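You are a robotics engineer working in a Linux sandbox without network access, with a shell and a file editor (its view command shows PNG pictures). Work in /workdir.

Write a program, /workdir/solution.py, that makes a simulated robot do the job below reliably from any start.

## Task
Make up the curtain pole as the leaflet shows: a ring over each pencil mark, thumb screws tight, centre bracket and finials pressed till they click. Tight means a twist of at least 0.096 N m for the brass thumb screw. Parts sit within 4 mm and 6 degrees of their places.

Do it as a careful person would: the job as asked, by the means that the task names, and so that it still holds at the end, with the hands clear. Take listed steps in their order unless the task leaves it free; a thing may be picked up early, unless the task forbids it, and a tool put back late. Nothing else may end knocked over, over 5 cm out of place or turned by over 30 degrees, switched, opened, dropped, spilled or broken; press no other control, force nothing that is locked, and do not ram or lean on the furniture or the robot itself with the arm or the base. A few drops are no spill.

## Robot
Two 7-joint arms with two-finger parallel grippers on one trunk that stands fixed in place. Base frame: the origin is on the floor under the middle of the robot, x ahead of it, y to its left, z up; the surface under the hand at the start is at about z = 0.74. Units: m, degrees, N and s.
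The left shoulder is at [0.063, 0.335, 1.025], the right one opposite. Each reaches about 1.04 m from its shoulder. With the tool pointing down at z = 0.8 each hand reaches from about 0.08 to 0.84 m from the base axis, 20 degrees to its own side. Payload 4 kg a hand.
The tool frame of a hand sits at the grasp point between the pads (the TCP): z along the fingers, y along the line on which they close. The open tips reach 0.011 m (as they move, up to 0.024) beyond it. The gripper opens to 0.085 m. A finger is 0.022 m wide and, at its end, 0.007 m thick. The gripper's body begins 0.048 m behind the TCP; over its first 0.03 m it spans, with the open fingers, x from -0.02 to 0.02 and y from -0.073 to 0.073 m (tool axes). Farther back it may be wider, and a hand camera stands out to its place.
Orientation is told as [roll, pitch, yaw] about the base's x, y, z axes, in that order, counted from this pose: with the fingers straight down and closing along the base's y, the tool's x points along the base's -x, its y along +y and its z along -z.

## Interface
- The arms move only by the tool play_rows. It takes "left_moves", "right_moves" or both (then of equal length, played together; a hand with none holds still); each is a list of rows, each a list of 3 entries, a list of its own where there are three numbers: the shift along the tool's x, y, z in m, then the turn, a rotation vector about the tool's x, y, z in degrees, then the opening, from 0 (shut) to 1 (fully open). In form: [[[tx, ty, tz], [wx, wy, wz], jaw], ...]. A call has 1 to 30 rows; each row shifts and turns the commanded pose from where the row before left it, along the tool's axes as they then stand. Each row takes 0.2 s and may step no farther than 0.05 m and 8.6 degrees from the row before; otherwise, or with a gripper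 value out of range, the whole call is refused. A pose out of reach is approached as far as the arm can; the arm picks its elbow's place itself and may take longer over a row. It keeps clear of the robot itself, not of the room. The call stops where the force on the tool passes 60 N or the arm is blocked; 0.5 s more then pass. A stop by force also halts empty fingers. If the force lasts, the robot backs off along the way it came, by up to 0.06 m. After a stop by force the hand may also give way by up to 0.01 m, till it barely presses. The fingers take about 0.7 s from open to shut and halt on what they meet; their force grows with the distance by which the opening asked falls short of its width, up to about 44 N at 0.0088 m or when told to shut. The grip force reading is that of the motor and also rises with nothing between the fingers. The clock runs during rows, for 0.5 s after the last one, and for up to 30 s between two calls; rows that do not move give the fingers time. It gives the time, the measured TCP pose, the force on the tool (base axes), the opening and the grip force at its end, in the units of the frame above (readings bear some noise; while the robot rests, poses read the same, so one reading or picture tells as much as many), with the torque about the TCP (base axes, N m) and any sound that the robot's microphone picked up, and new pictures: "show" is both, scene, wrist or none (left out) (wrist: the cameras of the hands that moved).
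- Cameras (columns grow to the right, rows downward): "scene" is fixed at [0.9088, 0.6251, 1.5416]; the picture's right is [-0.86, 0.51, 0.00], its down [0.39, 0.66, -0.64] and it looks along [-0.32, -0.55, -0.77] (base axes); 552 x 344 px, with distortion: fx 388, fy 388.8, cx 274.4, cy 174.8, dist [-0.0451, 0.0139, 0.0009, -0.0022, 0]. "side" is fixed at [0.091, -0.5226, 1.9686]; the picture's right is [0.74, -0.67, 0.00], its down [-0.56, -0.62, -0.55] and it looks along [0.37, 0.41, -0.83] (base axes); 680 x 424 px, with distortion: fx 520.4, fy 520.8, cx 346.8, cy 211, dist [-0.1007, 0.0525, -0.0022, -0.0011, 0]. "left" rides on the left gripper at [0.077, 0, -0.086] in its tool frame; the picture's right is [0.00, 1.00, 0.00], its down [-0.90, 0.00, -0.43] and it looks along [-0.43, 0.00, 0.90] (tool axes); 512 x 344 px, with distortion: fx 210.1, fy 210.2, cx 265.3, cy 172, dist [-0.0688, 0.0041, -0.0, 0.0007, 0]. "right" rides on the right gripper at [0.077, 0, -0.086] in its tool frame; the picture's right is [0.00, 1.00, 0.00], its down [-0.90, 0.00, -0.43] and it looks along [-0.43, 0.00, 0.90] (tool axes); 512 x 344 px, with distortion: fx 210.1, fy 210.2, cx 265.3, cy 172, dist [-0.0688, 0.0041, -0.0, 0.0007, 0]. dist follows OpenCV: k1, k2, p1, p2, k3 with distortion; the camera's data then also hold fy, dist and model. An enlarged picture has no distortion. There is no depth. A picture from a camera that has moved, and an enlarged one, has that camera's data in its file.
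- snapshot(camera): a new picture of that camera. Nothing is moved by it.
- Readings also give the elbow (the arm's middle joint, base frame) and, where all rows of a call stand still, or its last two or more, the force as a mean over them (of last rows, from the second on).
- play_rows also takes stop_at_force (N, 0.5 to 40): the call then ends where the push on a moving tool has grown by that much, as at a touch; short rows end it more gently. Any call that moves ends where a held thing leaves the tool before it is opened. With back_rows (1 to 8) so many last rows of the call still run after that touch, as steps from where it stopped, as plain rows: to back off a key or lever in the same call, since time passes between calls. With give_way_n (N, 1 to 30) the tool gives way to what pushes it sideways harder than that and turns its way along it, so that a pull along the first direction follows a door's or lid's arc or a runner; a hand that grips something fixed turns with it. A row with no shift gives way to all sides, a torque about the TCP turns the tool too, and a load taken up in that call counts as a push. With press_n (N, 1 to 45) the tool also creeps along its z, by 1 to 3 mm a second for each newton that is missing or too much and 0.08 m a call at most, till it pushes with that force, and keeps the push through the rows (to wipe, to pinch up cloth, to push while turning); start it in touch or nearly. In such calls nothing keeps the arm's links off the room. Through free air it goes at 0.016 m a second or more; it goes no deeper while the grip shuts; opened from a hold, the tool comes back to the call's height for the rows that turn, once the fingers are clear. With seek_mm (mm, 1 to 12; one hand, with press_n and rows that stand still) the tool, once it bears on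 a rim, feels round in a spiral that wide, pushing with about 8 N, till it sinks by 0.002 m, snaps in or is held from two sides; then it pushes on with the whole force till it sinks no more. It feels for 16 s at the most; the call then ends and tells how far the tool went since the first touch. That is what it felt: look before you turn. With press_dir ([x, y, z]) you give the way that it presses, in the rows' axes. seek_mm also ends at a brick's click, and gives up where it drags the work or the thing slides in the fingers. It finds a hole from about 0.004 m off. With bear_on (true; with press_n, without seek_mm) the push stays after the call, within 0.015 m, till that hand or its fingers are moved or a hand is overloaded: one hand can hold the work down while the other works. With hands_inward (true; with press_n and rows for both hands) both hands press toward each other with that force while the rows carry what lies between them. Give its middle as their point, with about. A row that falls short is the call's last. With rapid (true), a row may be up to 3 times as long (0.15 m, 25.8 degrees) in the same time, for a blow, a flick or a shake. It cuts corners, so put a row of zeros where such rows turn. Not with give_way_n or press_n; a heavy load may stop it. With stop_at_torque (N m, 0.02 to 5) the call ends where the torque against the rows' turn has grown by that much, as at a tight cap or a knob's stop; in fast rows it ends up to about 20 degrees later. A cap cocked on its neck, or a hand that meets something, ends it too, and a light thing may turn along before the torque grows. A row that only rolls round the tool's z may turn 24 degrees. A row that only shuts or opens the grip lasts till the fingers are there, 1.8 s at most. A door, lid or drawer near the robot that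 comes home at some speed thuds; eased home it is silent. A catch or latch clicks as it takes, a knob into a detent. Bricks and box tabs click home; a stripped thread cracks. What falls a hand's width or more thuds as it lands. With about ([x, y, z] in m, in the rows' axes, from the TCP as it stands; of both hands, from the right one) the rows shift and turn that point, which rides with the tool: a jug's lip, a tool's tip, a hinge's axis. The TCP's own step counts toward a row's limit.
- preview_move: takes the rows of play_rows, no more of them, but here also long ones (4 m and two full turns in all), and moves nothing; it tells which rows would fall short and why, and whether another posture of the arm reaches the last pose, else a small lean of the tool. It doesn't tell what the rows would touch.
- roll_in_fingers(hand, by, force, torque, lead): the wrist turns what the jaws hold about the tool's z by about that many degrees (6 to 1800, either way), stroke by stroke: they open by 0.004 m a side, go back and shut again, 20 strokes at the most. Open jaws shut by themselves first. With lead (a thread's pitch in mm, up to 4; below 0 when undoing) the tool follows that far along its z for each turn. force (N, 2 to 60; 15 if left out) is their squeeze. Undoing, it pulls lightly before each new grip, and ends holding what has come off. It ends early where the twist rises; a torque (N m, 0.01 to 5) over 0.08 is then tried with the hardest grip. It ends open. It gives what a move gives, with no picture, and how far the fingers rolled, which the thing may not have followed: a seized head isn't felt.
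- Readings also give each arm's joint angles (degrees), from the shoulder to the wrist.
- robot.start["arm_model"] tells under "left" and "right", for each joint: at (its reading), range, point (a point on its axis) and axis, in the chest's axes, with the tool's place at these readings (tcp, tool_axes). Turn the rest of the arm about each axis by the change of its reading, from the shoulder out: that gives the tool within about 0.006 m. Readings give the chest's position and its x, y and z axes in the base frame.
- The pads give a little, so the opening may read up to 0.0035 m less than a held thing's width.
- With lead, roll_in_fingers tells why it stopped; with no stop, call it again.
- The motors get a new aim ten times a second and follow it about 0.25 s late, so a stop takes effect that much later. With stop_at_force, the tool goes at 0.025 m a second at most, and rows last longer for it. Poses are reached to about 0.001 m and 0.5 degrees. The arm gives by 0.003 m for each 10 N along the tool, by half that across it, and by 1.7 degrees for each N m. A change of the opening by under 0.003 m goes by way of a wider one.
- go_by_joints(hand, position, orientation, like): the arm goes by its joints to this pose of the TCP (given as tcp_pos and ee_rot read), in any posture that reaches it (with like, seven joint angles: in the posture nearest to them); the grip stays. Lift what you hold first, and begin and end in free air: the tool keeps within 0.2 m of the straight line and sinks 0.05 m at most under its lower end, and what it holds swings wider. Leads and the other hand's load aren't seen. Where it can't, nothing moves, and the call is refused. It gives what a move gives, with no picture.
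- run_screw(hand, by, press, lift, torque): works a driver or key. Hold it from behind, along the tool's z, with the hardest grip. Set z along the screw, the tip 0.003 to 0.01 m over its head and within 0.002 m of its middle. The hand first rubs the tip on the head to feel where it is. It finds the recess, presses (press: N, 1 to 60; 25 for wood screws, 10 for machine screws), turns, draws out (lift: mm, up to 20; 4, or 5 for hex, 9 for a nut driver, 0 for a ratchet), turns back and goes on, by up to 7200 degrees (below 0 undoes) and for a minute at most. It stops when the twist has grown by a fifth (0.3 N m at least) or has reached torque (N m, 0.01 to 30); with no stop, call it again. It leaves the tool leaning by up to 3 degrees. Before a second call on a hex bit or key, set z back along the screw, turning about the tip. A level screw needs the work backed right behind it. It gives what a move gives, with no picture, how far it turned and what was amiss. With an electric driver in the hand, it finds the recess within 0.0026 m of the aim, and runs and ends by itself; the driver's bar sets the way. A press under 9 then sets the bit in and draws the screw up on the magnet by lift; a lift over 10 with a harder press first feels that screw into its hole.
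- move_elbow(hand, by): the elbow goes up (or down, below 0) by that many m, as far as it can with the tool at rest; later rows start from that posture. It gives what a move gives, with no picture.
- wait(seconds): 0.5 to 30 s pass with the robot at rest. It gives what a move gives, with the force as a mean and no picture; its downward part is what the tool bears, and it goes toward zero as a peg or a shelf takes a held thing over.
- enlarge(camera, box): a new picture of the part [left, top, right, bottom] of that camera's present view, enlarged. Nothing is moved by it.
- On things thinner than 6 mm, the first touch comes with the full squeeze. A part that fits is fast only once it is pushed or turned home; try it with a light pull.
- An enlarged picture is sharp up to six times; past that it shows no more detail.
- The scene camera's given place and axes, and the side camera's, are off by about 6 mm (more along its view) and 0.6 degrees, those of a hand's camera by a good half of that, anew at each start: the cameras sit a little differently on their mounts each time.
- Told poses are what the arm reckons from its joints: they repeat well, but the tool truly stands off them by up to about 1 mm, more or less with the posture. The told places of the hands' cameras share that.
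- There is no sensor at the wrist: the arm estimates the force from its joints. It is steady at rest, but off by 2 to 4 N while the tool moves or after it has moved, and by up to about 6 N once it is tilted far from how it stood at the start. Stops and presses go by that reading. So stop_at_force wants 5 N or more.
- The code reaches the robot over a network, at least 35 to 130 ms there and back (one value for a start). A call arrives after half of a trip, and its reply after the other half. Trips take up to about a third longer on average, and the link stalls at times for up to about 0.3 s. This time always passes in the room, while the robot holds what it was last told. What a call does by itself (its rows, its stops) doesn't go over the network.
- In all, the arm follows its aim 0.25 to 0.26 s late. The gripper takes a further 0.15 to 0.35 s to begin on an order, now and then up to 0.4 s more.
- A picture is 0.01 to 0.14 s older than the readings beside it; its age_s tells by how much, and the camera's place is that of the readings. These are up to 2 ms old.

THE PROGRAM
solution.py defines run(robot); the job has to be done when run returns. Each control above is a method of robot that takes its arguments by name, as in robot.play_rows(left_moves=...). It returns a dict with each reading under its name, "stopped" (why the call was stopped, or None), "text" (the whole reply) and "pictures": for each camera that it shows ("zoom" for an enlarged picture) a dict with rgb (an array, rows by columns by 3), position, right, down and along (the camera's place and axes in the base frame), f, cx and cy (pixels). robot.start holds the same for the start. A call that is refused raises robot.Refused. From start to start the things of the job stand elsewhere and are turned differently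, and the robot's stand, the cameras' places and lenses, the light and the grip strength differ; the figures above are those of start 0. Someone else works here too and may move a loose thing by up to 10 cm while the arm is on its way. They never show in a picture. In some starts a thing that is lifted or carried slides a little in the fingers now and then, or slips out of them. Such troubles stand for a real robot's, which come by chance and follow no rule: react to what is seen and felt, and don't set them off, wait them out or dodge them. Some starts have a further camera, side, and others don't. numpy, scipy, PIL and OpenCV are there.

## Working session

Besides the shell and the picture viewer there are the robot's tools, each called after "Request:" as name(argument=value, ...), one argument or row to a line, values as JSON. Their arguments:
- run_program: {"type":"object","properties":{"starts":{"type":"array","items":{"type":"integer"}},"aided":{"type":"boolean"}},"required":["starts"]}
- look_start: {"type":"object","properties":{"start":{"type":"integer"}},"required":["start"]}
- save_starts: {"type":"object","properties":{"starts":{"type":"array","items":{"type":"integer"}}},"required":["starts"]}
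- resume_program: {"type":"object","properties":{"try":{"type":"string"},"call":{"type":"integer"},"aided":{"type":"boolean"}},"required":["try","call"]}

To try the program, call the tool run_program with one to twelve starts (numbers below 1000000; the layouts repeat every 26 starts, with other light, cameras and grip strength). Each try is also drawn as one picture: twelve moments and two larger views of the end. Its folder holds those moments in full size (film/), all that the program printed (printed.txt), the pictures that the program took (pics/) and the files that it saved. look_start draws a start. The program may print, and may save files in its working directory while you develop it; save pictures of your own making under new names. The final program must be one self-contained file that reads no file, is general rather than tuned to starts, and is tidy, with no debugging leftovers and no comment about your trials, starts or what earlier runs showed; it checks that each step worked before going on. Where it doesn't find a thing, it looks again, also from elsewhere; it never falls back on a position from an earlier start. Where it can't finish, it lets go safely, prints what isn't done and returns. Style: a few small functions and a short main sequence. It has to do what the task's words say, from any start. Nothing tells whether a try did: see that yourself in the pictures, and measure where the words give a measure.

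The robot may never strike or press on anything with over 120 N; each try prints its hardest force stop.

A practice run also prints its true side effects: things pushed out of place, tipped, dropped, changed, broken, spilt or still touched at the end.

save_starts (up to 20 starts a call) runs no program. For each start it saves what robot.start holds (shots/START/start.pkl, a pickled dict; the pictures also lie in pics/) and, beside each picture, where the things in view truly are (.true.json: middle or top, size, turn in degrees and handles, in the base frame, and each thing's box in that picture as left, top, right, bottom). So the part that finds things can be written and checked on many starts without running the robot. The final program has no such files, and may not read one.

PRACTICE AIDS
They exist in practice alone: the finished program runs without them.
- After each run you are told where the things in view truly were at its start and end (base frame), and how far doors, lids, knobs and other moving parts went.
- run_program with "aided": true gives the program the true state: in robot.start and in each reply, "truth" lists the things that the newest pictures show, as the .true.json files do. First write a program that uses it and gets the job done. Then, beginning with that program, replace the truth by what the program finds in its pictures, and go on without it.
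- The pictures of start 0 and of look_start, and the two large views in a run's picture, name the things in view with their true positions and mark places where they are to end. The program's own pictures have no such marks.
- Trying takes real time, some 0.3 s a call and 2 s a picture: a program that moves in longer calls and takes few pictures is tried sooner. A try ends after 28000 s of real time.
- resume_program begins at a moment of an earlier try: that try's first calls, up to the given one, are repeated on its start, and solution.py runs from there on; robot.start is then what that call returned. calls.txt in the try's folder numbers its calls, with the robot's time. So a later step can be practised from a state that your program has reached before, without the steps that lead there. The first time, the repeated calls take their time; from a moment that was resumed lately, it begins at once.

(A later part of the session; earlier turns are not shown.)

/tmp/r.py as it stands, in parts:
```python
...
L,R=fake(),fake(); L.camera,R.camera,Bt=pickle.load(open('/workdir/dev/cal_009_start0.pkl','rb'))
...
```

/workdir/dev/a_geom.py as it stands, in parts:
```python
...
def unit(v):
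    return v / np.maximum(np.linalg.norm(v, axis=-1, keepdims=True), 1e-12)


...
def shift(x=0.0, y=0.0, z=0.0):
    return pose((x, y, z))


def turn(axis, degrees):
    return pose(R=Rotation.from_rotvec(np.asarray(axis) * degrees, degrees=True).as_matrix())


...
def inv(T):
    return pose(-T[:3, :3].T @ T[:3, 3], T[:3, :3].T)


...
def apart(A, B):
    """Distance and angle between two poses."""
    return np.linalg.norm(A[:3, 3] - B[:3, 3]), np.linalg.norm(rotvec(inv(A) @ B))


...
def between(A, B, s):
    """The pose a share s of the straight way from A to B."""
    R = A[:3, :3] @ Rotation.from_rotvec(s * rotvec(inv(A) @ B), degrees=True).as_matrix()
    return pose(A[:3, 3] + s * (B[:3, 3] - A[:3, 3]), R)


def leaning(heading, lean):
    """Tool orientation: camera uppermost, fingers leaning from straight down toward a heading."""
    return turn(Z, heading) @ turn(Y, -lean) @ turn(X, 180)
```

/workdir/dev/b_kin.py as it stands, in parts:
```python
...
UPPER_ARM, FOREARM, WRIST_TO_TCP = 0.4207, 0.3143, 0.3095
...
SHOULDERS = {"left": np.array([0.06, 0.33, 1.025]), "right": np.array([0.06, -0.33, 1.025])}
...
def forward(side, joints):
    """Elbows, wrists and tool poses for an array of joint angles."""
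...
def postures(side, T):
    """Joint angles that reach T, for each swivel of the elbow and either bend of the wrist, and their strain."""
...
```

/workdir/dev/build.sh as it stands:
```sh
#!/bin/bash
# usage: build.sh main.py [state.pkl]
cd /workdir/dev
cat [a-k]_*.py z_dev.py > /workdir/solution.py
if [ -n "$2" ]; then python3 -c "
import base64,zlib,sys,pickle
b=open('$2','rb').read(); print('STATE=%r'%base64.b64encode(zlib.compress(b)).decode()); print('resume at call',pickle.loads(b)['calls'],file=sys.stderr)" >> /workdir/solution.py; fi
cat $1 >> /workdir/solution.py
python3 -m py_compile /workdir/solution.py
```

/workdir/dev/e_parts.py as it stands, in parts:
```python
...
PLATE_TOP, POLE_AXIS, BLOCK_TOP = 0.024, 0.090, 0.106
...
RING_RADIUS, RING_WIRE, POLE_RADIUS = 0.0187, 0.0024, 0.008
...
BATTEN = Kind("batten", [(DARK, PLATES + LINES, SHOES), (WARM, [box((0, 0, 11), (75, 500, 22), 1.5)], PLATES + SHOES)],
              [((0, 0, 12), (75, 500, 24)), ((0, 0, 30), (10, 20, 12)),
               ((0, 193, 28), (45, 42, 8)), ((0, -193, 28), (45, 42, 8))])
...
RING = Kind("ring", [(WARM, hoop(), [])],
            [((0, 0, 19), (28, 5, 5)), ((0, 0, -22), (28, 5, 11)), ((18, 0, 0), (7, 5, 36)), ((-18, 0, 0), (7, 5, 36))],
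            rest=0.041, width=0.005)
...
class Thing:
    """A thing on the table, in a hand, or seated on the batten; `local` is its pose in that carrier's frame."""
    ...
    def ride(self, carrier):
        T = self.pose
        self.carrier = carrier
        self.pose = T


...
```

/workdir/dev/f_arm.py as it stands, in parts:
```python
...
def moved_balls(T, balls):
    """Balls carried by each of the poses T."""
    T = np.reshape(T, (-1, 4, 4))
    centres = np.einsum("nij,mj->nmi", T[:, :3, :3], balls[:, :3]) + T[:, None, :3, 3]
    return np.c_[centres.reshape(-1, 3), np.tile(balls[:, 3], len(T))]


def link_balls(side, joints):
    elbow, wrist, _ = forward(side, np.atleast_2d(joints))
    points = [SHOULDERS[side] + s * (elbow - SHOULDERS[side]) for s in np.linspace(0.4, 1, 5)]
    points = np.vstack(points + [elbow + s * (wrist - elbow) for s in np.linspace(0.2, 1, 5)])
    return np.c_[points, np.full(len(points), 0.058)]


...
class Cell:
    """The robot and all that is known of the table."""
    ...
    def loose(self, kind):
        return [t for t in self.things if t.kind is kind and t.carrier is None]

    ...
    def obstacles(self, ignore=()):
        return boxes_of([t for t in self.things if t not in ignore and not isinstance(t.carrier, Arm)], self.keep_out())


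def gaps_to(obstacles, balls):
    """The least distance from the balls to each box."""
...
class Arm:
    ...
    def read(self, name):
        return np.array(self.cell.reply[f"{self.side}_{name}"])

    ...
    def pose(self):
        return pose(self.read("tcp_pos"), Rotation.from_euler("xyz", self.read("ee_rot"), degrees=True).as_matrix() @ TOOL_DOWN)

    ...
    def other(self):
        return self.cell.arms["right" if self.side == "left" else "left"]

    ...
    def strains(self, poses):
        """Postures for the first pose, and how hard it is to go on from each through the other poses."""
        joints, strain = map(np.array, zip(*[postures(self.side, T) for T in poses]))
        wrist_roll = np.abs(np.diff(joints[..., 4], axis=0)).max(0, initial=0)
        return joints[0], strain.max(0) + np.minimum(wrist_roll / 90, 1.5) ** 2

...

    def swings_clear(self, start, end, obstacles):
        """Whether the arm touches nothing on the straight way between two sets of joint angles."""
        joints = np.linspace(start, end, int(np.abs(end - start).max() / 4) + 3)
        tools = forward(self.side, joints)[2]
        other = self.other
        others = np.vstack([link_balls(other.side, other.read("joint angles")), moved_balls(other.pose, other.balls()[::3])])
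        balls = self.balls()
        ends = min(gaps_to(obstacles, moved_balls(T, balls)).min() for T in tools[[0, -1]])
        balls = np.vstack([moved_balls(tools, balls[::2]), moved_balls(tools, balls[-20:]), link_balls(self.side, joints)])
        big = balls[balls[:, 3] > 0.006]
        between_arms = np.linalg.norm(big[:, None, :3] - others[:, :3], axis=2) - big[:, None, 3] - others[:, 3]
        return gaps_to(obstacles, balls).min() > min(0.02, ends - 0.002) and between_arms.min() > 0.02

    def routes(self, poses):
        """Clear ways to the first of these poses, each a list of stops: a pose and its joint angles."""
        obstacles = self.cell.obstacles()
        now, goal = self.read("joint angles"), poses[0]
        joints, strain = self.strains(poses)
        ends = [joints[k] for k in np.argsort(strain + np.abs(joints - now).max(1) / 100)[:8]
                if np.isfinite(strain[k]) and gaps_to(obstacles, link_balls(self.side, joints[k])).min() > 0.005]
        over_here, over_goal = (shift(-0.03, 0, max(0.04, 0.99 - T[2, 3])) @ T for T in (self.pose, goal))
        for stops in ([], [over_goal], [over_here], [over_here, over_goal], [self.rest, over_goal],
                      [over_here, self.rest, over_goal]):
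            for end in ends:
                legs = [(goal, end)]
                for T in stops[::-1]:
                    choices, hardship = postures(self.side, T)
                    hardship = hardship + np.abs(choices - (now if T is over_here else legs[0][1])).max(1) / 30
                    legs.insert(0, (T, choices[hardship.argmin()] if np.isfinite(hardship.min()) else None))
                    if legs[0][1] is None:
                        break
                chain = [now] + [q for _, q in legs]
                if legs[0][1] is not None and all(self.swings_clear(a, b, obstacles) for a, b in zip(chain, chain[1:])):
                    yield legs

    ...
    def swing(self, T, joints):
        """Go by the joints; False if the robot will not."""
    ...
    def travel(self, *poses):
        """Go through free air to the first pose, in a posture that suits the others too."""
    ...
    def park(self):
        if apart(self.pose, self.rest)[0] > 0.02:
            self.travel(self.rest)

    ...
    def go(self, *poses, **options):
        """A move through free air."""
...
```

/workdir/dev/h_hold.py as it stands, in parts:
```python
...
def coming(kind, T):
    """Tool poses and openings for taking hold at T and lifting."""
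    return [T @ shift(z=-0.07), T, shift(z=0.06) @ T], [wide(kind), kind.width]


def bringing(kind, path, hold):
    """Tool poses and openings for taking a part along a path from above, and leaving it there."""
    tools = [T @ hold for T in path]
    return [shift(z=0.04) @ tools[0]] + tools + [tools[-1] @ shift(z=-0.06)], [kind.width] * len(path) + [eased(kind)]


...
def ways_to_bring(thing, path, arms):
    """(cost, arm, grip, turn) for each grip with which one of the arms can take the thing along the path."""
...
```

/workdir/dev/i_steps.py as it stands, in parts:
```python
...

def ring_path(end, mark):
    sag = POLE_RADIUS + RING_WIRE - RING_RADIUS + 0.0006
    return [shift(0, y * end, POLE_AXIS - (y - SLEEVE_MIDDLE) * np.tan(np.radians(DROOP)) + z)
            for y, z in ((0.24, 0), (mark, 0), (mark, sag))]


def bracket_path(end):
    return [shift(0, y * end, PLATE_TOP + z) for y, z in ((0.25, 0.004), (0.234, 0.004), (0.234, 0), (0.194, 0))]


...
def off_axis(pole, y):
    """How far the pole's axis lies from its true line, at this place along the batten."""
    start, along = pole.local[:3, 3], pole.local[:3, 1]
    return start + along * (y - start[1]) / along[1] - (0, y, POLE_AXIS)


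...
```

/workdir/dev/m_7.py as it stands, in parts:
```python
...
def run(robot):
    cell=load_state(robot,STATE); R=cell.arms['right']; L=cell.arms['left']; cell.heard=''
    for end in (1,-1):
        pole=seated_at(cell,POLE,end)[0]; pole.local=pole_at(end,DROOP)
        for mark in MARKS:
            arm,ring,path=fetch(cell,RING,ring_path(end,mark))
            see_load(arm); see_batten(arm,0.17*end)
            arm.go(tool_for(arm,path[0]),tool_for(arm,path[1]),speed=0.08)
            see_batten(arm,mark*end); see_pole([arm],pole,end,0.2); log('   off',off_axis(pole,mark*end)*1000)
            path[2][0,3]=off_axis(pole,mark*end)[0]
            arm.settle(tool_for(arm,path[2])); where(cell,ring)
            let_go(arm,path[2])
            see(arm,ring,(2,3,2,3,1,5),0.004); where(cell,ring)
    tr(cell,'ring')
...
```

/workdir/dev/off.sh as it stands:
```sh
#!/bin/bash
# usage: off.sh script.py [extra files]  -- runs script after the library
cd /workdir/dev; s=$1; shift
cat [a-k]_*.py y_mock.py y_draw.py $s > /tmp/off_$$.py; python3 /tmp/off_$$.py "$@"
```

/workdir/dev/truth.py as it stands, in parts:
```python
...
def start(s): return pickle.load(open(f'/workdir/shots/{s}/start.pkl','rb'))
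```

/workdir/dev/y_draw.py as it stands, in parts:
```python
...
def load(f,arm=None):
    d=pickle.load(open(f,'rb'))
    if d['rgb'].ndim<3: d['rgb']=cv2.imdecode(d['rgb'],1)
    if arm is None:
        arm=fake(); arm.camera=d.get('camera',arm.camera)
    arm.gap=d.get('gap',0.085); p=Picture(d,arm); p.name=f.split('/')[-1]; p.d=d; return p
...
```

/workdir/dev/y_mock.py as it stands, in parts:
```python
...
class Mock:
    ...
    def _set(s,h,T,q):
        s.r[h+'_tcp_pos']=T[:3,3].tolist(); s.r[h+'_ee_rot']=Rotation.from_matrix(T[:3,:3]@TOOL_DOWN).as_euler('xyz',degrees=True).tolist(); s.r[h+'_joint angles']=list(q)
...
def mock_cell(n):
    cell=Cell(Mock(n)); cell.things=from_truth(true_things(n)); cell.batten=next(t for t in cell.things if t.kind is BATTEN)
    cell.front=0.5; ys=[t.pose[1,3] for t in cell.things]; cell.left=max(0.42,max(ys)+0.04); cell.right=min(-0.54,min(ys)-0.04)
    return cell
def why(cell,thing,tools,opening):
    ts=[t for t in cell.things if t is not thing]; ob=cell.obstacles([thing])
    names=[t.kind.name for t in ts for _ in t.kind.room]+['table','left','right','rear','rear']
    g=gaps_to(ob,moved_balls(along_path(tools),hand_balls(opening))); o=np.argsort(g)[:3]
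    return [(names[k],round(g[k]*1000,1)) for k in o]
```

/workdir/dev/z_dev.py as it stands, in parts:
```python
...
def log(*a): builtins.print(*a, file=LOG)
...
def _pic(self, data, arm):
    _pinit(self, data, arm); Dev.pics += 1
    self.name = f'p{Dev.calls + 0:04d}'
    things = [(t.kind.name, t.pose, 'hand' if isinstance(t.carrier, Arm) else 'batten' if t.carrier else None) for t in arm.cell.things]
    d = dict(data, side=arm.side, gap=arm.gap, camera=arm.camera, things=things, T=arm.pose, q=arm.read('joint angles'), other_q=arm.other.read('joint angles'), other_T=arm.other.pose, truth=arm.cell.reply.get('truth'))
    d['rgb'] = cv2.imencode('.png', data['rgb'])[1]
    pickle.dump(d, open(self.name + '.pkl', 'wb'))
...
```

```bash
cd /workdir/dev; cat >> y_draw.py <<'E'
K={v.name:v for v in list(globals().values()) if isinstance(v,Kind)}
def cell_at(run,n):
    """mock cell in the state of a saved picture"""
    import re
    p=load(f'/workdir/runs/{run}/p{int(n):04d}.pkl'); d=p.d; c=mock_cell(int(re.findall(r'start(\d+)',run)[0])%26)
    c.things=[Thing(K[k],T) for k,T,_ in d['things']]; c.batten=next((t for t in c.things if t.kind is BATTEN),None)
    a=c.arms[d['side']]; c.robot._set(a.side,d['T'],d['q']); c.robot._set(a.other.side,d['other_T'],d['other_q']); c.robot.r[a.side+'_finger_gap']=d['gap']; c.reply.update(c.robot.r)
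    for x in c.arms.values(): x.aim=x.pose
    a.camera=d['camera']; a.opening=d['gap']; p.arm=a; c.__dict__.update(d.get('bounds',{}))
    for t,(k,T,cc) in zip(c.things,d['things']):
        if cc=='batten': t.ride(c.batten)
        elif cc=='hand': t.ride(min(c.arms.values(),key=lambda x:apart(x.pose,T)[0]))
    return c,a,p
E
sed -i "s|other_T=arm.other.pose,|other_T=arm.other.pose, bounds=dict(front=arm.cell.front, left=arm.cell.left, right=arm.cell.right),|" z_dev.py
cat > /tmp/t7.py <<'E'
c,L,p=cell_at('022_start0',438); c.front=0.45
ring=min(c.loose(RING),key=lambda t:apart(t.pose,L.pose)[0]); ring.ride(L); L.go(shift(z=0.06)@L.aim); print(L.read('joint angles'),c.left)
places=[c.batten.pose@T for T in ring_path(1,0.108)]
tools=bringing(RING,places,inv(ring.local))[0]
if tools[0][2,2]>0 or tools[0][0,2]<0: tools=bringing(RING,places,turn(Z,180)@inv(ring.local))[0]
ob=c.obstacles(); print(L.strains(tools)[1]); now=L.read('joint angles')
g=gaps_to(ob,link_balls('left',now)); print(g.min(),g.argmin(),len(g),forward('left',now)[0])
print(len(list(L.routes(tools))))
E
./off.sh /tmp/t7.py
```

```text
[-41.6349  33.6619 -36.0087 108.7509  30.5254  28.6182 -11.2752] 0.484
[0.8442 0.5669 0.3449 0.178  0.0661 0.0096 0.0087 0.0637 0.1747 0.3718 0.6795 1.0886 1.5937    inf    inf    inf    inf    inf    inf    inf 2.5383 1.9625 1.8481 1.982
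 2.2839 2.7333]
0.021073018329478548 53 56 [0.2343 0.4849 1.3752]
44
```

```bash
cd /workdir/dev; python3 - <<'E'
s=open('f_arm.py').read()
a=s.index("    def swings_clear("); b=s.index("    def routes(")
s=s[:a]+'''    def body(self, joints, balls):
        return np.vstack([link_balls(self.side, joints), moved_balls(forward(self.side, joints)[2], balls)])

    def swings_clear(self, start, end, obstacles):
        """Whether, on the straight way between two sets of joint angles, the arm stays 2 cm from everything,
        or at least as far as it is at the ends."""
        other = self.other
        others = other.body(other.read("joint angles"), other.balls()[::3])

        def gaps(joints):
            balls = self.body(joints, self.balls())
            big = balls[balls[:, 3] > 0.0075]
            to_other = np.linalg.norm(big[:, None, :3] - others[:, :3], axis=2) - big[:, None, 3] - others[:, 3]
            return np.append(gaps_to(obstacles, balls), to_other.min())

        way = np.linspace(start, end, int(np.abs(end - start).max() / 3) + 3)
        return (gaps(way) > np.minimum(0.02, np.minimum(gaps(start), gaps(end)) - 0.002)).all()

'''+s[b:]
open('f_arm.py','w').write(s)
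E
time ./off.sh /tmp/t7.py | tail -1; ./build.sh m_7.py ../runs/019_start0/state_looked.pkl
```

```text
43
real	0m1.384s
user	0m1.441s
sys	0m0.124s
resume at call 401
```

Request:
resume_program(
  try="019_start0",
  call=401,
  aided=true,
)

```text
start 0: the program ran to its end; ended at 721 s after 109 calls; force stops 0; side effects: none; picture: runs/023_start0/film.png
truly, at the start (base frame, m): oak batten middle [0.783, 0.087, 0.758], turned -91.0 degrees; half pole middle [0.586, -0.022, 0.764], turned -162.0 degrees; end bracket middle [0.855, 0.058, 0.779], turned -6.0 degrees; half pole middle [0.637, -0.011, 0.764], turned -162.0 degrees; end bracket middle [0.644, -0.224, 0.779], turned 24.0 degrees; brass curtain ring middle [0.585, 0.444, 0.778], turned -91.0 degrees; brass curtain ring middle [0.584, 0.41, 0.778], turned -91.0 degrees; brass curtain ring middle [0.584, 0.376, 0.778], turned -91.0 degrees; brass curtain ring middle [0.583, 0.342, 0.778], turned -91.0 degrees; brass curtain ring middle [0.583, 0.308, 0.778], turned -91.0 degrees; brass curtain ring middle [0.582, 0.274, 0.778], turned -91.0 degrees; centre bracket middle [0.661, -0.435, 0.781], turned -133.0 degrees; brass thumb screw middle [0.578, 0.217, 0.751], turned 67.0 degrees; brass ball finial middle [0.704, -0.262, 0.765], turned -95.0 degrees; brass thumb screw middle [0.716, 0.28, 0.751], turned 172.0 degrees; brass ball finial middle [0.764, -0.284, 0.765], turned 104.0 degrees
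truly, at the end (base frame, m): oak batten middle [0.78, 0.087, 0.758], turned -92.0 degrees; half pole middle [0.785, 0.199, 0.827], turned 167.0 degrees; end bracket middle [0.855, 0.058, 0.779], turned -6.0 degrees; half pole middle [0.774, -0.024, 0.827], turned 6.0 degrees; end bracket middle [0.644, -0.224, 0.779], turned 24.0 degrees; brass curtain ring middle [0.784, 0.194, 0.816], turned -92.0 degrees; brass curtain ring middle [0.785, 0.238, 0.814], turned -92.0 degrees; brass curtain ring middle [0.584, 0.376, 0.778], turned -91.0 degrees; brass curtain ring middle [0.583, 0.342, 0.778], turned -91.0 degrees; brass curtain ring middle [0.776, 0.022, 0.818], turned -92.0 degrees; brass curtain ring middle [0.782, 0.151, 0.818], turned -92.0 degrees; centre bracket middle [0.78, 0.087, 0.805], turned -92.0 degrees; brass thumb screw middle [0.781, 0.107, 0.849], turned 23.0 degrees; brass ball finial middle [0.704, -0.262, 0.765], turned -95.0 degrees; brass thumb screw middle [0.716, 0.28, 0.751], turned 172.0 degrees; brass ball finial middle [0.764, -0.284, 0.765], turned 104.0 degrees
 here, at_goal), thing = min(((best_plan(t, t.pose, ways), t) for t in things), key=lambda p: p[0][0])
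    ^^^^^^^^^^^^^^^^^^^^^^^^^^^^^^^^
ValueError: not enough values to unpack (expected 5, got 1)
```

```bash
cd /workdir/dev; n=$(ls ../runs/023_start0/p0*.pkl | tail -1 | sed 's/.*p0//;s/.pkl//'); cat > /tmp/t7.py <<E
c,a,p=cell_at('023_start0',$n)
places=[c.batten.pose@T for T in ring_path(-1,0.108)]
ways=ways_to_bring(c.loose(RING)[0],places,list(c.arms.values()))
print([(round(w[0],1),w[1].side,round(np.degrees(np.arctan2(w[2][2,0],-w[2][2,2])))) for w in ways])
for t in c.loose(RING):
  print(t.pose[:3,3])
  for w in ways:
    for S in RING.turns:
        tools,op=coming(RING,t.pose@S@w[2])
        if tools[0][0,2]>0:
            J,st=w[1].strains(tools); ob=c.obstacles([t])
            print(' ',w[1].side,round(st.min(),1),np.isfinite(st).sum(),sum(np.isfinite(s) and gaps_to(ob,link_balls(w[1].side,j)).min()>0.005 for j,s in zip(J,st)),why(c,t,tools[:2],op[0]))
E
./off.sh /tmp/t7.py | sed 's/np.float64//g'
```

```text
[]
[0.584 0.376 0.781]
[0.583 0.342 0.781]
```

```bash
cd /workdir/dev; python3 - <<'E'
s=open('i_steps.py').read()
a=s.index("def ring_path("); b=s.index("def bracket_path(")
s=s[:a]+'''def ring_path(pole, end, mark):
    sag = POLE_RADIUS + RING_WIRE - RING_RADIUS + 0.0006
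    return [pose(off_axis(pole, y * end) + (0, y * end, POLE_AXIS + z)) for y, z in ((0.24, 0), (mark, 0), (mark, sag))]


'''+s[b:]
open('i_steps.py','w').write(s)
s=open('m_7.py').read()
s=s.replace("ring_path(end,mark)","ring_path(pole,end,mark)")
open('m_7.py','w').write(s)
E
./build.sh m_7.py ../runs/019_start0/state_looked.pkl
```

```text
resume at call 401
```

Request:
resume_program(
  try="019_start0",
  call=401,
  aided=true,
)

```text
start 0: the program ran to its end; ended at 798 s after 220 calls; force stops 0; side effects: cp ring2 is still touched; picture: runs/024_start0/film.png
truly, at the start (base frame, m): oak batten middle [0.783, 0.087, 0.758], turned -91.0 degrees; half pole middle [0.586, -0.022, 0.764], turned -162.0 degrees; end bracket middle [0.855, 0.058, 0.779], turned -6.0 degrees; half pole middle [0.637, -0.011, 0.764], turned -162.0 degrees; end bracket middle [0.644, -0.224, 0.779], turned 24.0 degrees; brass curtain ring middle [0.585, 0.444, 0.778], turned -91.0 degrees; brass curtain ring middle [0.584, 0.41, 0.778], turned -91.0 degrees; brass curtain ring middle [0.584, 0.376, 0.778], turned -91.0 degrees; brass curtain ring middle [0.583, 0.342, 0.778], turned -91.0 degrees; brass curtain ring middle [0.583, 0.308, 0.778], turned -91.0 degrees; brass curtain ring middle [0.582, 0.274, 0.778], turned -91.0 degrees; centre bracket middle [0.661, -0.435, 0.781], turned -133.0 degrees; brass thumb screw middle [0.578, 0.217, 0.751], turned 67.0 degrees; brass ball finial middle [0.704, -0.262, 0.765], turned -95.0 degrees; brass thumb screw middle [0.716, 0.28, 0.751], turned 172.0 degrees; brass ball finial middle [0.764, -0.284, 0.765], turned 104.0 degrees
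truly, at the end (base frame, m): oak batten middle [0.78, 0.087, 0.758], turned -92.0 degrees; half pole middle [0.785, 0.199, 0.827], turned 166.0 degrees; end bracket middle [0.855, 0.058, 0.779], turned -6.0 degrees; half pole middle [0.774, -0.024, 0.827], turned 6.0 degrees; end bracket middle [0.644, -0.224, 0.779], turned 24.0 degrees; brass curtain ring middle [0.785, 0.195, 0.816], turned -91.0 degrees; brass curtain ring middle [0.786, 0.24, 0.814], turned -91.0 degrees; brass curtain ring middle [0.464, 0.376, 1.09], turned -93.0 degrees; brass curtain ring middle [0.775, -0.022, 0.816], turned -89.0 degrees; brass curtain ring middle [0.775, 0.023, 0.818], turned -91.0 degrees; brass curtain ring middle [0.783, 0.15, 0.818], turned -91.0 degrees; centre bracket middle [0.78, 0.087, 0.805], turned -92.0 degrees; brass thumb screw middle [0.781, 0.107, 0.849], turned 23.0 degrees; brass ball finial middle [0.704, -0.262, 0.765], turned -95.0 degrees; brass thumb screw middle [0.716, 0.28, 0.751], turned 172.0 degrees; brass ball finial middle [0.764, -0.284, 0.765], turned 104.0 degrees
~~~~^^^^^^^^^^^^^^^^^^^^^^^^^^^^^^^^^^^^^^^^^^^^
  File "solution.py", line 702, in travel
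    raise Trouble(f"the {self.side} arm has no clear way")
<run_path>.Trouble: the left arm has no clear way
```

```bash
cd /workdir/runs/024_start0; grep -c REFUSED log.txt; grep 'REFUSED\| go ' log.txt | cut -c1-220 | tail -32 | awk 'NR<=14 || NR>26'; grep "off\|AT" log.txt | cut -c1-70 | head -20
```

```text
60
  REFUSED go_by_joints left [ 0.733 -0.151  0.879] [ -0.  30. 178.] [ 36.  70. -32.  27.  54.  67. -54.] from [77.4, 16.2, 106.7, 119.8, 136.3, -44.4, -125.5] it found no way there; nothing moved
  REFUSED go_by_joints left [ 0.733 -0.151  0.879] [ -0.  30. 178.] [ 35.  71. -42.  27.  64.  70. -56.] from [77.4, 16.2, 106.7, 119.8, 136.3, -44.4, -125.5] it found no way there; nothing moved
  REFUSED go_by_joints left [ 0.733 -0.151  0.879] [ -0.  30. 178.] [ 47.  69.  21.  27.  -0.  62. -41.] from [77.4, 16.2, 106.7, 119.8, 136.3, -44.4, -125.5] it found no way there; nothing moved
  REFUSED go_by_joints left [ 0.733 -0.151  0.879] [ -0.  30. 178.] [ 33.  73. -52.  27.  74.  72. -57.] from [77.4, 16.2, 106.7, 119.8, 136.3, -44.4, -125.5] it found no way there; nothing moved
  REFUSED go_by_joints left [ 0.703 -0.151  0.99 ] [ -0.  30. 178.] [ 42.  62. -11.  22.  31.  75. -47.] from [77.4, 16.2, 106.7, 119.8, 136.3, -44.4, -125.5] it found no way there; nothing moved
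  REFUSED go_by_joints left [ 0.703 -0.151  0.99 ] [ -0.  30. 178.] [ 42.  62. -11.  22.  31.  75. -47.] from [77.4, 16.2, 106.7, 119.8, 136.3, -44.4, -125.5] it found no way there; nothing moved
  REFUSED go_by_joints left [ 0.703 -0.151  0.99 ] [ -0.  30. 178.] [ 41.  62. -21.  22.  41.  76. -48.] from [77.4, 16.2, 106.7, 119.8, 136.3, -44.4, -125.5] it found no way there; nothing moved
  REFUSED go_by_joints left [ 0.703 -0.151  0.99 ] [ -0.  30. 178.] [ 44.  62.   0.  22.  21.  74. -44.] from [77.4, 16.2, 106.7, 119.8, 136.3, -44.4, -125.5] it found no way there; nothing moved
  REFUSED go_by_joints left [ 0.703 -0.151  0.99 ] [ -0.  30. 178.] [ 39.  63. -32.  22.  51.  78. -50.] from [77.4, 16.2, 106.7, 119.8, 136.3, -44.4, -125.5] it found no way there; nothing moved
  REFUSED go_by_joints left [ 0.703 -0.151  0.99 ] [ -0.  30. 178.] [ 39.  63. -32.  22.  51.  78. -50.] from [77.4, 16.2, 106.7, 119.8, 136.3, -44.4, -125.5] it found no way there; nothing moved
  REFUSED go_by_joints left [ 0.703 -0.151  0.99 ] [ -0.  30. 178.] [ 46.  62.  11.  22.  10.  73. -42.] from [77.4, 16.2, 106.7, 119.8, 136.3, -44.4, -125.5] it found no way there; nothing moved
  REFUSED go_by_joints left [ 0.703 -0.151  0.99 ] [ -0.  30. 178.] [ 37.  64. -43.  22.  61.  80. -51.] from [77.4, 16.2, 106.7, 119.8, 136.3, -44.4, -125.5] it found no way there; nothing moved
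  #560 794.6 go l0  [0.4592 0.3776 1.0709] [-0.5 30.2 178.0] F [1.2 3.3 -3.4]  g 0.0047 40.6 [84, 24, 125, 117, 134, -60, -120]  
  REFUSED go_by_joints left [ 0.733 -0.151  0.879] [ -0.  30. 178.] [ 40.  69. -11.  27.  33.  64. -50.] from [83.9, 24.1, 125.1, 117.4, 133.8, -59.7, -120.3] it found no way there; nothing moved
  REFUSED go_by_joints left [ 0.703 -0.151  0.99 ] [ -0.  30. 178.] [ 39.  63. -32.  22.  51.  78. -50.] from [83.9, 24.1, 125.1, 117.4, 133.8, -59.7, -120.3] it found no way there; nothing moved
  REFUSED go_by_joints left [ 0.703 -0.151  0.99 ] [ -0.  30. 178.] [ 46.  62.  11.  22.  10.  73. -42.] from [83.9, 24.1, 125.1, 117.4, 133.8, -59.7, -120.3] it found no way there; nothing moved
  REFUSED go_by_joints left [ 0.703 -0.151  0.99 ] [ -0.  30. 178.] [ 39.  63. -32.  22.  51.  78. -50.] from [83.9, 24.1, 125.1, 117.4, 133.8, -59.7, -120.3] it found no way there; nothing moved
  REFUSED go_by_joints left [ 0.703 -0.151  0.99 ] [ -0.  30. 178.] [ 48.  62.  21.  22.  -0.  73. -40.] from [83.9, 24.1, 125.1, 117.4, 133.8, -59.7, -120.3] it found no way there; nothing moved
  #561 798.3 go l0  [0.4287 0.3774 1.111] [-0.5 30.2 178.0] F [1.5 0.0 -2.6]  g 0.0047 40.8 [85, 30, 137, 114, 134, -73, -117]  
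  REFUSED go_by_joints left [ 0.733 -0.151  0.879] [ -0.  30. 178.] [ 43.  69.   0.  27.  22.  62. -47.] from [84.6, 29.7, 137.0, 114.1, 133.8, -73.2, -117.0] it found no way there; nothing moved
   off [ 0.8772  0.     -1.7285]
    AT ring [ 1.  63.7 80. ] y [0.003 1.    0.002] z [ 0.001 -0.002  1
    AT ring [ 1.1 64.3 80. ] y [-0.015  1.     0.01 ] z [-0.001 -0.01 
   off [ 2.1449  0.     -3.4467]
    AT ring [  1.8 107.4  78.5] y [ 0.001  1.    -0.001] z [-0.003  0.
    AT ring [  1.8 108.1  78.3] y [-0.01   1.     0.007] z [-0.001 -0.
   off [ 2.5762  0.     -5.2096]
    AT ring [  3.1 153.   77.6] y [-0.006  1.    -0.005] z [-0.002  0.
    AT ring [  1.8 152.8  76.6] y [-0.005  1.     0.001] z [-0.    -0.
   off [-1.2312  0.     -1.7986]
    AT ring [ -1.1 -64.7  80.4] y [-0.006  1.     0.   ] z [-0. -0.  1
    AT ring [ -2.2 -63.5  79.9] y [-0.019  1.     0.005] z [ 0.    -0.
   off [-2.1967  0.     -3.5958]
    AT ring [  -2.8 -109.    78.6] y [0.002 1.    0.005] z [ 0.004 -0.
    AT ring [  -1.9 -109.1   78.6] y [-0.028  1.     0.006] z [ 0.    
```

```bash
cd /workdir/dev; cat > m_8.py <<'E'
@guarded
def run(robot):
    cell=Cell(robot); R=cell.arms['right']; L=cell.arms['left']; cell.left=0.6
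    for a in (L,R): a.park()
    def probe(a,direction,lean,heading=0):
        out=[]
        for d in (0.70,0.708,0.714,0.72,0.726,0.731):
            Rm=leaning(heading,lean); w=SHOULDERS[a.side]+d*unit(np.array(direction)); T=pose(w+WRIST_TO_TCP*Rm[:3,2])@Rm
            J,s=postures(a.side,T); q=J[5]
            ok=a.swing(T,q); out.append((d,int(q[3]),ok and int(a.read('joint angles')[3])))
        log('PROBE',a.side,direction,lean,np.round(T[:3,3],2),out); a.park()
    for a in (L,R):
        probe(a,(1,0,0.4),30); probe(a,(0.75,-0.55*a.out,0.35),30); probe(a,(0.72,-0.67*a.out,0.3),30)
    R.travel(shift(0.45,-0.5,1.1)@leaning(0,10))
    probe(L,(0.72,-0.67,0.3),30)
E
./build.sh m_8.py
```

```text
(no output)
```

Request:
run_program(
  starts=[0],
)

```text
start 0: the program ran to its end; ended at 109 s after 52 calls; force stops 0; side effects: none; picture: runs/025_start0/film.png
truly, at the start (base frame, m): oak batten middle [0.783, 0.087, 0.758], turned -91.0 degrees; half pole middle [0.586, -0.022, 0.764], turned -162.0 degrees; end bracket middle [0.855, 0.058, 0.779], turned -6.0 degrees; half pole middle [0.637, -0.011, 0.764], turned -162.0 degrees; end bracket middle [0.644, -0.224, 0.779], turned 24.0 degrees; brass curtain ring middle [0.585, 0.444, 0.778], turned -91.0 degrees; brass curtain ring middle [0.584, 0.41, 0.778], turned -91.0 degrees; brass curtain ring middle [0.584, 0.376, 0.778], turned -91.0 degrees; brass curtain ring middle [0.583, 0.342, 0.778], turned -91.0 degrees; brass curtain ring middle [0.583, 0.308, 0.778], turned -91.0 degrees; brass curtain ring middle [0.582, 0.274, 0.778], turned -91.0 degrees; centre bracket middle [0.661, -0.435, 0.781], turned -133.0 degrees; brass thumb screw middle [0.578, 0.217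, 0.751], turned 67.0 degrees; brass ball finial middle [0.704, -0.262, 0.765], turned -95.0 degrees; brass thumb screw middle [0.716, 0.28, 0.751], turned 172.0 degrees; brass ball finial middle [0.764, -0.284, 0.765], turned 104.0 degrees
truly, at the end (base frame, m): oak batten middle [0.783, 0.087, 0.758], turned -91.0 degrees; half pole middle [0.586, -0.022, 0.764], turned -162.0 degrees; end bracket middle [0.855, 0.058, 0.779], turned -6.0 degrees; half pole middle [0.637, -0.011, 0.764], turned -162.0 degrees; end bracket middle [0.644, -0.224, 0.779], turned 24.0 degrees; brass curtain ring middle [0.585, 0.444, 0.778], turned -91.0 degrees; brass curtain ring middle [0.584, 0.41, 0.778], turned -91.0 degrees; brass curtain ring middle [0.584, 0.376, 0.778], turned -91.0 degrees; brass curtain ring middle [0.583, 0.342, 0.778], turned -91.0 degrees; brass curtain ring middle [0.583, 0.308, 0.778], turned -91.0 degrees; brass curtain ring middle [0.582, 0.274, 0.778], turned -91.0 degrees; centre bracket middle [0.661, -0.435, 0.781], turned -133.0 degrees; brass thumb screw middle [0.578, 0.217, 0.751], turned 67.0 degrees; brass ball finial middle [0.704, -0.262, 0.765], turned -95.0 degrees; brass thumb screw middle [0.716, 0.28, 0.751], turned 172.0 degrees; brass ball finial middle [0.764, -0.284, 0.765], turned 104.0 degrees
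```

```bash
cd /workdir/runs/025_start0; grep "PROBE\|Error\|Trouble" log.txt | cut -c1-220
```

```text
PROBE left (1, 0, 0.4) 30 [0.89 0.33 1.03] [(0.7, 35, 35), (0.708, 31, 31), (0.714, 27, 27), (0.72, 23, 23), (0.726, 18, 17), (0.731, 12, 12)]
PROBE left (0.75, -0.55, 0.35) 30 [ 0.77 -0.07  1.01] [(0.7, 35, 35), (0.708, 31, 30), (0.714, 27, 27), (0.72, 23, 22), (0.726, 18, 17), (0.731, 12, 11)]
PROBE left (0.72, -0.67, 0.3) 30 [ 0.73 -0.15  0.97] [(0.7, 35, 35), (0.708, 31, 30), (0.714, 27, 26), (0.72, 23, 21), (0.726, 18, 16), (0.731, 12, 9)]
PROBE right (1, 0, 0.4) 30 [ 0.89 -0.33  1.03] [(0.7, 35, 35), (0.708, 31, 31), (0.714, 27, 27), (0.72, 23, 23), (0.726, 18, 17), (0.731, 12, 12)]
PROBE right (0.75, 0.55, 0.35) 30 [0.77 0.07 1.01] [(0.7, 35, 34), (0.708, 31, 30), (0.714, 27, 26), (0.72, 23, 23), (0.726, 18, 18), (0.731, 12, 12)]
PROBE right (0.72, 0.67, 0.3) 30 [0.73 0.15 0.97] [(0.7, 35, 35), (0.708, 31, 31), (0.714, 27, 27), (0.72, 23, 23), (0.726, 18, 17), (0.731, 12, 12)]
PROBE left (0.72, -0.67, 0.3) 30 [ 0.73 -0.15  0.97] [(0.7, 35, 36), (0.708, 31, 31), (0.714, 27, 27), (0.72, 23, 23), (0.726, 18, 18), (0.731, 12, 12)]
```

```bash
cd /workdir/runs/024_start0; grep 'REFUSED\| go ' log.txt | cut -c1-190 | sed 's/REFUSED go_by_joints//; s/it found no way.*//' | awk '/#5[3-9]/{p=1} p' | head -24;  grep REFUSED log.txt | cut -c28-52 | sort | uniq -c
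```

```text
  #532 752.5 go l0  [0.7028 -0.1509 0.9903] [-0.1 29.9 178.4] F [1.2 3.7 -0.3]  g 0.0047 40.7 [41, 63, -23, 22, 42, 77, -48]  
  #533 753.8 go l0  [0.733 -0.1511 0.8796] [-0.1 30.0 178.4] F [2.0 2.0 -1.3]  g 0.0047 41.2 [39, 70, -20, 26, 43, 65, -52]  
  #547 769.9 go l0  [0.485 0.3779 0.9899] [0.0 30.3 179.1] F [2.4 0.7 0.2]  g 0.0129 0.1 [68, 14, 94, 125, 132, -35, -122]  
  #548 773.4 go l0  [0.5147 0.3774 0.8604] [-0.2 30.2 178.8] F [2.4 1.5 -0.5]  g 0.0129 0.0 [20, 26, 38, 132, 79, -23, -72]  
   left [ 0.703 -0.151  0.99 ] [ -0.  30. 178.] [ 42.  62. -11.  22.  31.  75. -47.] from [16.7, 28.8, 34.3, 125.7, 86.3, -21.3, -80.5] 
   left [ 0.703 -0.151  0.99 ] [ -0.  30. 178.] [ 41.  62. -21.  22.  41.  76. -48.] from [16.7, 28.8, 34.3, 125.7, 86.3, -21.3, -80.5] 
   left [ 0.703 -0.151  0.99 ] [ -0.  30. 178.] [ 42.  62. -11.  22.  31.  75. -47.] from [16.7, 28.8, 34.3, 125.7, 86.3, -21.3, -80.5] 
   left [ 0.703 -0.151  0.99 ] [ -0.  30. 178.] [ 39.  63. -32.  22.  51.  78. -50.] from [16.7, 28.8, 34.3, 125.7, 86.3, -21.3, -80.5] 
   left [ 0.703 -0.151  0.99 ] [ -0.  30. 178.] [ 44.  62.   0.  22.  21.  74. -44.] from [16.7, 28.8, 34.3, 125.7, 86.3, -21.3, -80.5] 
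   left [ 0.703 -0.151  0.99 ] [ -0.  30. 178.] [ 39.  63. -32.  22.  51.  78. -50.] from [16.7, 28.8, 34.3, 125.7, 86.3, -21.3, -80.5] 
   left [ 0.703 -0.151  0.99 ] [ -0.  30. 178.] [ 46.  62.  11.  22.  10.  73. -42.] from [16.7, 28.8, 34.3, 125.7, 86.3, -21.3, -80.5] 
   left [ 0.703 -0.151  0.99 ] [ -0.  30. 178.] [ 37.  64. -43.  22.  61.  80. -51.] from [16.7, 28.8, 34.3, 125.7, 86.3, -21.3, -80.5] 
  #558 786.2 go l0  [0.5189 0.3776 0.9902] [-0.2 30.4 178.2] F [1.9 0.4 -1.0]  g 0.0047 40.8 [52, 14, 74, 120, 135, -34, -126]  
   left [ 0.733 -0.151  0.879] [ -0.  30. 178.] [ 40.  69. -11.  27.  33.  64. -50.] from [51.6, 14.1, 74.0, 120.4, 134.7, -33.8, -126.2] 
   left [ 0.733 -0.151  0.879] [ -0.  30. 178.] [ 38.  69. -21.  27.  43.  65. -52.] from [51.6, 14.1, 74.0, 120.4, 134.7, -33.8, -126.2] 
   left [ 0.733 -0.151  0.879] [ -0.  30. 178.] [ 40.  69. -11.  27.  33.  64. -50.] from [51.6, 14.1, 74.0, 120.4, 134.7, -33.8, -126.2] 
   left [ 0.733 -0.151  0.879] [ -0.  30. 178.] [ 36.  70. -32.  27.  54.  67. -54.] from [51.6, 14.1, 74.0, 120.4, 134.7, -33.8, -126.2] 
   left [ 0.733 -0.151  0.879] [ -0.  30. 178.] [ 43.  69.   0.  27.  22.  62. -47.] from [51.6, 14.1, 74.0, 120.4, 134.7, -33.8, -126.2] 
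   left [ 0.733 -0.151  0.879] [ -0.  30. 178.] [ 35.  71. -42.  27.  64.  70. -56.] from [51.6, 14.1, 74.0, 120.4, 134.7, -33.8, -126.2] 
   left [ 0.733 -0.151  0.879] [ -0.  30. 178.] [ 45.  69.  11.  27.  11.  62. -44.] from [51.6, 14.1, 74.0, 120.4, 134.7, -33.8, -126.2] 
   left [ 0.733 -0.151  0.879] [ -0.  30. 178.] [ 33.  73. -52.  27.  74.  72. -57.] from [51.6, 14.1, 74.0, 120.4, 134.7, -33.8, -126.2] 
   left [ 0.733 -0.151  0.879] [ -0.  30. 178.] [ 47.  69.  21.  27.  -0.  62. -41.] from [51.6, 14.1, 74.0, 120.4, 134.7, -33.8, -126.2] 
   left [ 0.703 -0.151  0.99 ] [ -0.  30. 178.] [ 41.  62. -21.  22.  41.  76. -48.] from [51.6, 14.1, 74.0, 120.4, 134.7, -33.8, -126.2] 
   left [ 0.703 -0.151  0.99 ] [ -0.  30. 178.] [ 42.  62. -11.  22.  31.  75. -47.] from [51.6, 14.1, 74.0, 120.4, 134.7, -33.8, -126.2] 
     32  [ 0.703 -0.151  0.99 ] [
     28  [ 0.733 -0.151  0.879] [
```

```bash
cd /workdir/dev; python3 - <<'E'
s=open('f_arm.py').read()
s=s.replace('''        """Whether, on the straight way between two sets of joint angles, the arm stays 2 cm from everything,
        or at least as far as it is at the ends."""
        other = self.other
''','''        """Whether, on the straight way between two sets of joint angles, the tool keeps near its line, and the arm
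        stays 2 cm from everything, or at least as far as it is at the ends."""
        way = np.linspace(start, end, int(np.abs(end - start).max() / 3) + 3)
        track = forward(self.side, way)[2][:, :3, 3]
        if (np.linalg.norm(track - np.linspace(track[0], track[-1], len(way)), axis=1).max() > 0.16
                or track[:, 2].min() < track[[0, -1], 2].min() - 0.04):
            return False
        other = self.other
''').replace('''        way = np.linspace(start, end, int(np.abs(end - start).max() / 3) + 3)
        return (gaps(way)''','''        return (gaps(way)''')
s=s.replace('''        for stops in ([], [over_goal], [over_here], [over_here, over_goal], [self.rest, over_goal],
                      [over_here, self.rest, over_goal]):''','''        halfway = between(over_here, over_goal, 0.5)
        for stops in ([], [over_goal], [over_here], [halfway], [over_here, over_goal], [over_here, halfway, over_goal],
                      [self.rest, over_goal], [over_here, self.rest, halfway, over_goal]):''')
open('f_arm.py','w').write(s)
E
./build.sh m_7.py ../runs/019_start0/state_looked.pkl
```

```text
resume at call 401
```

Request:
resume_program(
  try="019_start0",
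  call=401,
  aided=true,
)

```text
start 0: the program ran to its end; ended at 797 s after 295 calls; force stops 0; side effects: cp ring2 is still touched; picture: runs/026_start0/film.png
truly, at the start (base frame, m): oak batten middle [0.783, 0.087, 0.758], turned -91.0 degrees; half pole middle [0.586, -0.022, 0.764], turned -162.0 degrees; end bracket middle [0.855, 0.058, 0.779], turned -6.0 degrees; half pole middle [0.637, -0.011, 0.764], turned -162.0 degrees; end bracket middle [0.644, -0.224, 0.779], turned 24.0 degrees; brass curtain ring middle [0.585, 0.444, 0.778], turned -91.0 degrees; brass curtain ring middle [0.584, 0.41, 0.778], turned -91.0 degrees; brass curtain ring middle [0.584, 0.376, 0.778], turned -91.0 degrees; brass curtain ring middle [0.583, 0.342, 0.778], turned -91.0 degrees; brass curtain ring middle [0.583, 0.308, 0.778], turned -91.0 degrees; brass curtain ring middle [0.582, 0.274, 0.778], turned -91.0 degrees; centre bracket middle [0.661, -0.435, 0.781], turned -133.0 degrees; brass thumb screw middle [0.578, 0.217, 0.751], turned 67.0 degrees; brass ball finial middle [0.704, -0.262, 0.765], turned -95.0 degrees; brass thumb screw middle [0.716, 0.28, 0.751], turned 172.0 degrees; brass ball finial middle [0.764, -0.284, 0.765], turned 104.0 degrees
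truly, at the end (base frame, m): oak batten middle [0.78, 0.087, 0.758], turned -92.0 degrees; half pole middle [0.785, 0.199, 0.827], turned 167.0 degrees; end bracket middle [0.855, 0.058, 0.779], turned -6.0 degrees; half pole middle [0.775, -0.024, 0.827], turned 6.0 degrees; end bracket middle [0.644, -0.224, 0.779], turned 24.0 degrees; brass curtain ring middle [0.783, 0.195, 0.816], turned -92.0 degrees; brass curtain ring middle [0.785, 0.239, 0.814], turned -92.0 degrees; brass curtain ring middle [0.584, 0.377, 0.837], turned -90.0 degrees; brass curtain ring middle [0.773, -0.021, 0.816], turned -91.0 degrees; brass curtain ring middle [0.776, 0.023, 0.818], turned -91.0 degrees; brass curtain ring middle [0.782, 0.15, 0.818], turned -92.0 degrees; centre bracket middle [0.78, 0.087, 0.805], turned -92.0 degrees; brass thumb screw middle [0.781, 0.107, 0.849], turned 23.0 degrees; brass ball finial middle [0.704, -0.262, 0.765], turned -95.0 degrees; brass thumb screw middle [0.716, 0.28, 0.751], turned 172.0 degrees; brass ball finial middle [0.764, -0.284, 0.765], turned 104.0 degrees
~~~~^^^^^^^^^^^^^^^^^^^^^^^^^^^^^^^^^^^^^^^^^^^^
  File "solution.py", line 707, in travel
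    raise Trouble(f"the {self.side} arm has no clear way")
<run_path>.Trouble: the left arm has no clear way
```

```bash
cd /workdir/runs/026_start0; grep -c REFUSED log.txt; grep -B1 -A200 "STATE rings" log.txt | cut -c1-260 | sed 's/   at \[.*//' | head -110; grep "TRUE" log.txt | head -1
```

```text
148
```

```bash
cd /workdir/runs/026_start0; grep 'REFUSED\| go ' log.txt | cut -c1-190 | sed 's/REFUSED go_by_joints//; s/it found no way.*//' | awk '/#5[2-9]/{p=1} p' | head -16;  grep REFUSED log.txt | sed 's/.*left//; s/\] \[.*from/ from/; s/it found.*//' | sort | uniq -c; grep -A14 "#5[45][0-9]" log.txt | grep '^  #' | cut -c1-150 | tail -8
```

```text
  #533 758.7 go l0  [0.4854 0.3773 0.9898] [-0.1 29.8 179.0] F [2.7 0.8 -0.8]  g 0.0129 0.2 [-14, 3, -3, 123, -13, 25, 22]  
  #534 764.0 go l0  [0.5148 0.377 0.8596] [0.2 30.2 179.2] F [0.8 0.5 -1.9]  g 0.0129 0.1 [6, 24, 20, 131, 73, -14, -65]  
   left [0.52  0.377 0.99 ] [  1.  30. 180.] [-52.  11. -48. 118.  10.  25.  -1.] from [0.0, 26.4, 11.9, 124.7, 88.2, -10.9, -81.1] 
   left [0.52  0.377 0.99 ] [  1.  30. 180.] [-52.  11. -48. 118.  10.  25.  -1.] from [0.0, 26.4, 11.9, 124.7, 88.2, -10.9, -81.1] 
   left [0.612 0.113 0.99 ] [  0.  30. 179.] [ 14.  26. -21.  94.  37.  40. -53.] from [0.0, 26.4, 11.9, 124.7, 88.2, -10.9, -81.1] 
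   left [0.612 0.113 0.99 ] [  0.  30. 179.] [ 14.  26. -21.  94.  37.  40. -53.] from [0.0, 26.4, 11.9, 124.7, 88.2, -10.9, -81.1] 
   left [0.612 0.113 0.99 ] [  0.  30. 179.] [ 14.  26. -21.  94.  37.  40. -53.] from [0.0, 26.4, 11.9, 124.7, 88.2, -10.9, -81.1] 
   left [0.612 0.113 0.99 ] [  0.  30. 179.] [ 14.  26. -21.  94.  37.  40. -53.] from [0.0, 26.4, 11.9, 124.7, 88.2, -10.9, -81.1] 
   left [0.52  0.377 0.99 ] [  1.  30. 180.] [-52.  11. -48. 118.  10.  25.  -1.] from [0.0, 26.4, 11.9, 124.7, 88.2, -10.9, -81.1] 
   left [0.52  0.377 0.99 ] [  1.  30. 180.] [-52.  11. -48. 118.  10.  25.  -1.] from [0.0, 26.4, 11.9, 124.7, 88.2, -10.9, -81.1] 
   left [0.52  0.377 0.99 ] [  1.  30. 180.] [-52.  11. -48. 118.  10.  25.  -1.] from [0.0, 26.4, 11.9, 124.7, 88.2, -10.9, -81.1] 
   left [0.52  0.377 0.99 ] [  1.  30. 180.] [-52.  11. -48. 118.  10.  25.  -1.] from [0.0, 26.4, 11.9, 124.7, 88.2, -10.9, -81.1] 
   left [0.52  0.377 0.99 ] [  1.  30. 180.] [-52.  11. -48. 118.  10.  25.  -1.] from [0.0, 26.4, 11.9, 124.7, 88.2, -10.9, -81.1] 
   left [0.52  0.377 0.99 ] [  1.  30. 180.] [-52.  11. -48. 118.  10.  25.  -1.] from [0.0, 26.4, 11.9, 124.7, 88.2, -10.9, -81.1] 
   left [0.52  0.377 0.99 ] [  1.  30. 180.] [-52.  11. -48. 118.  10.  25.  -1.] from [0.0, 26.4, 11.9, 124.7, 88.2, -10.9, -81.1] 
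   left [0.52  0.377 0.99 ] [  1.  30. 180.] [-52.  11. -48. 118.  10.  25.  -1.] from [0.0, 26.4, 11.9, 124.7, 88.2, -10.9, -81.1] 
    100  [0.52  0.377 0.99  from [0.0, 26.4, 11.9, 124.7, 88.2, -10.9, -81.1] 
     32  [0.6  0.38 1.04 from [0.0, 26.4, 11.9, 124.7, 88.2, -10.9, -81.1] 
     16  [0.612 0.113 0.99  from [0.0, 26.4, 11.9, 124.7, 88.2, -10.9, -81.1] 
  #540 769.9 pl l1  [0.5491 0.3765 0.7994] [-0.6 30.0 178.3] F [0.9 0.7 -0.5]  g 0.0187 0.0   
  #542 770.8 pl l1  [0.5497 0.3776 0.7995] [0.0 29.7 178.6] F [1.8 1.0 -0.4]  g 0.0187 0.1   
  #543 771.6 pl l1  [0.5497 0.3775 0.7996] [0.0 29.7 178.6] F [1.0 0.8 -1.2]  g 0.0187 0.0   
  #544 772.4 pl l1  [0.5502 0.3762 0.7988] [0.2 30.1 179.2] F [1.3 3.3 -0.7]  g 0.0187 0.1   
  #545 773.2 pl l1  [0.5502 0.3762 0.7989] [0.2 30.2 179.2] F [1.4 3.4 -0.9]  g 0.0187 0.0   
  #546 774.4 pl l1  [0.5505 0.3766 0.7996] [0.8 30.0 179.5] F [1.33 1.02 -0.37]  g 0.0047 40.7   
  #548 776.0 pl l4  [0.5503 0.3772 0.8595] [0.7 29.9 179.5] F [0.0 0.6 -1.4]  g 0.0047 40.3   
```

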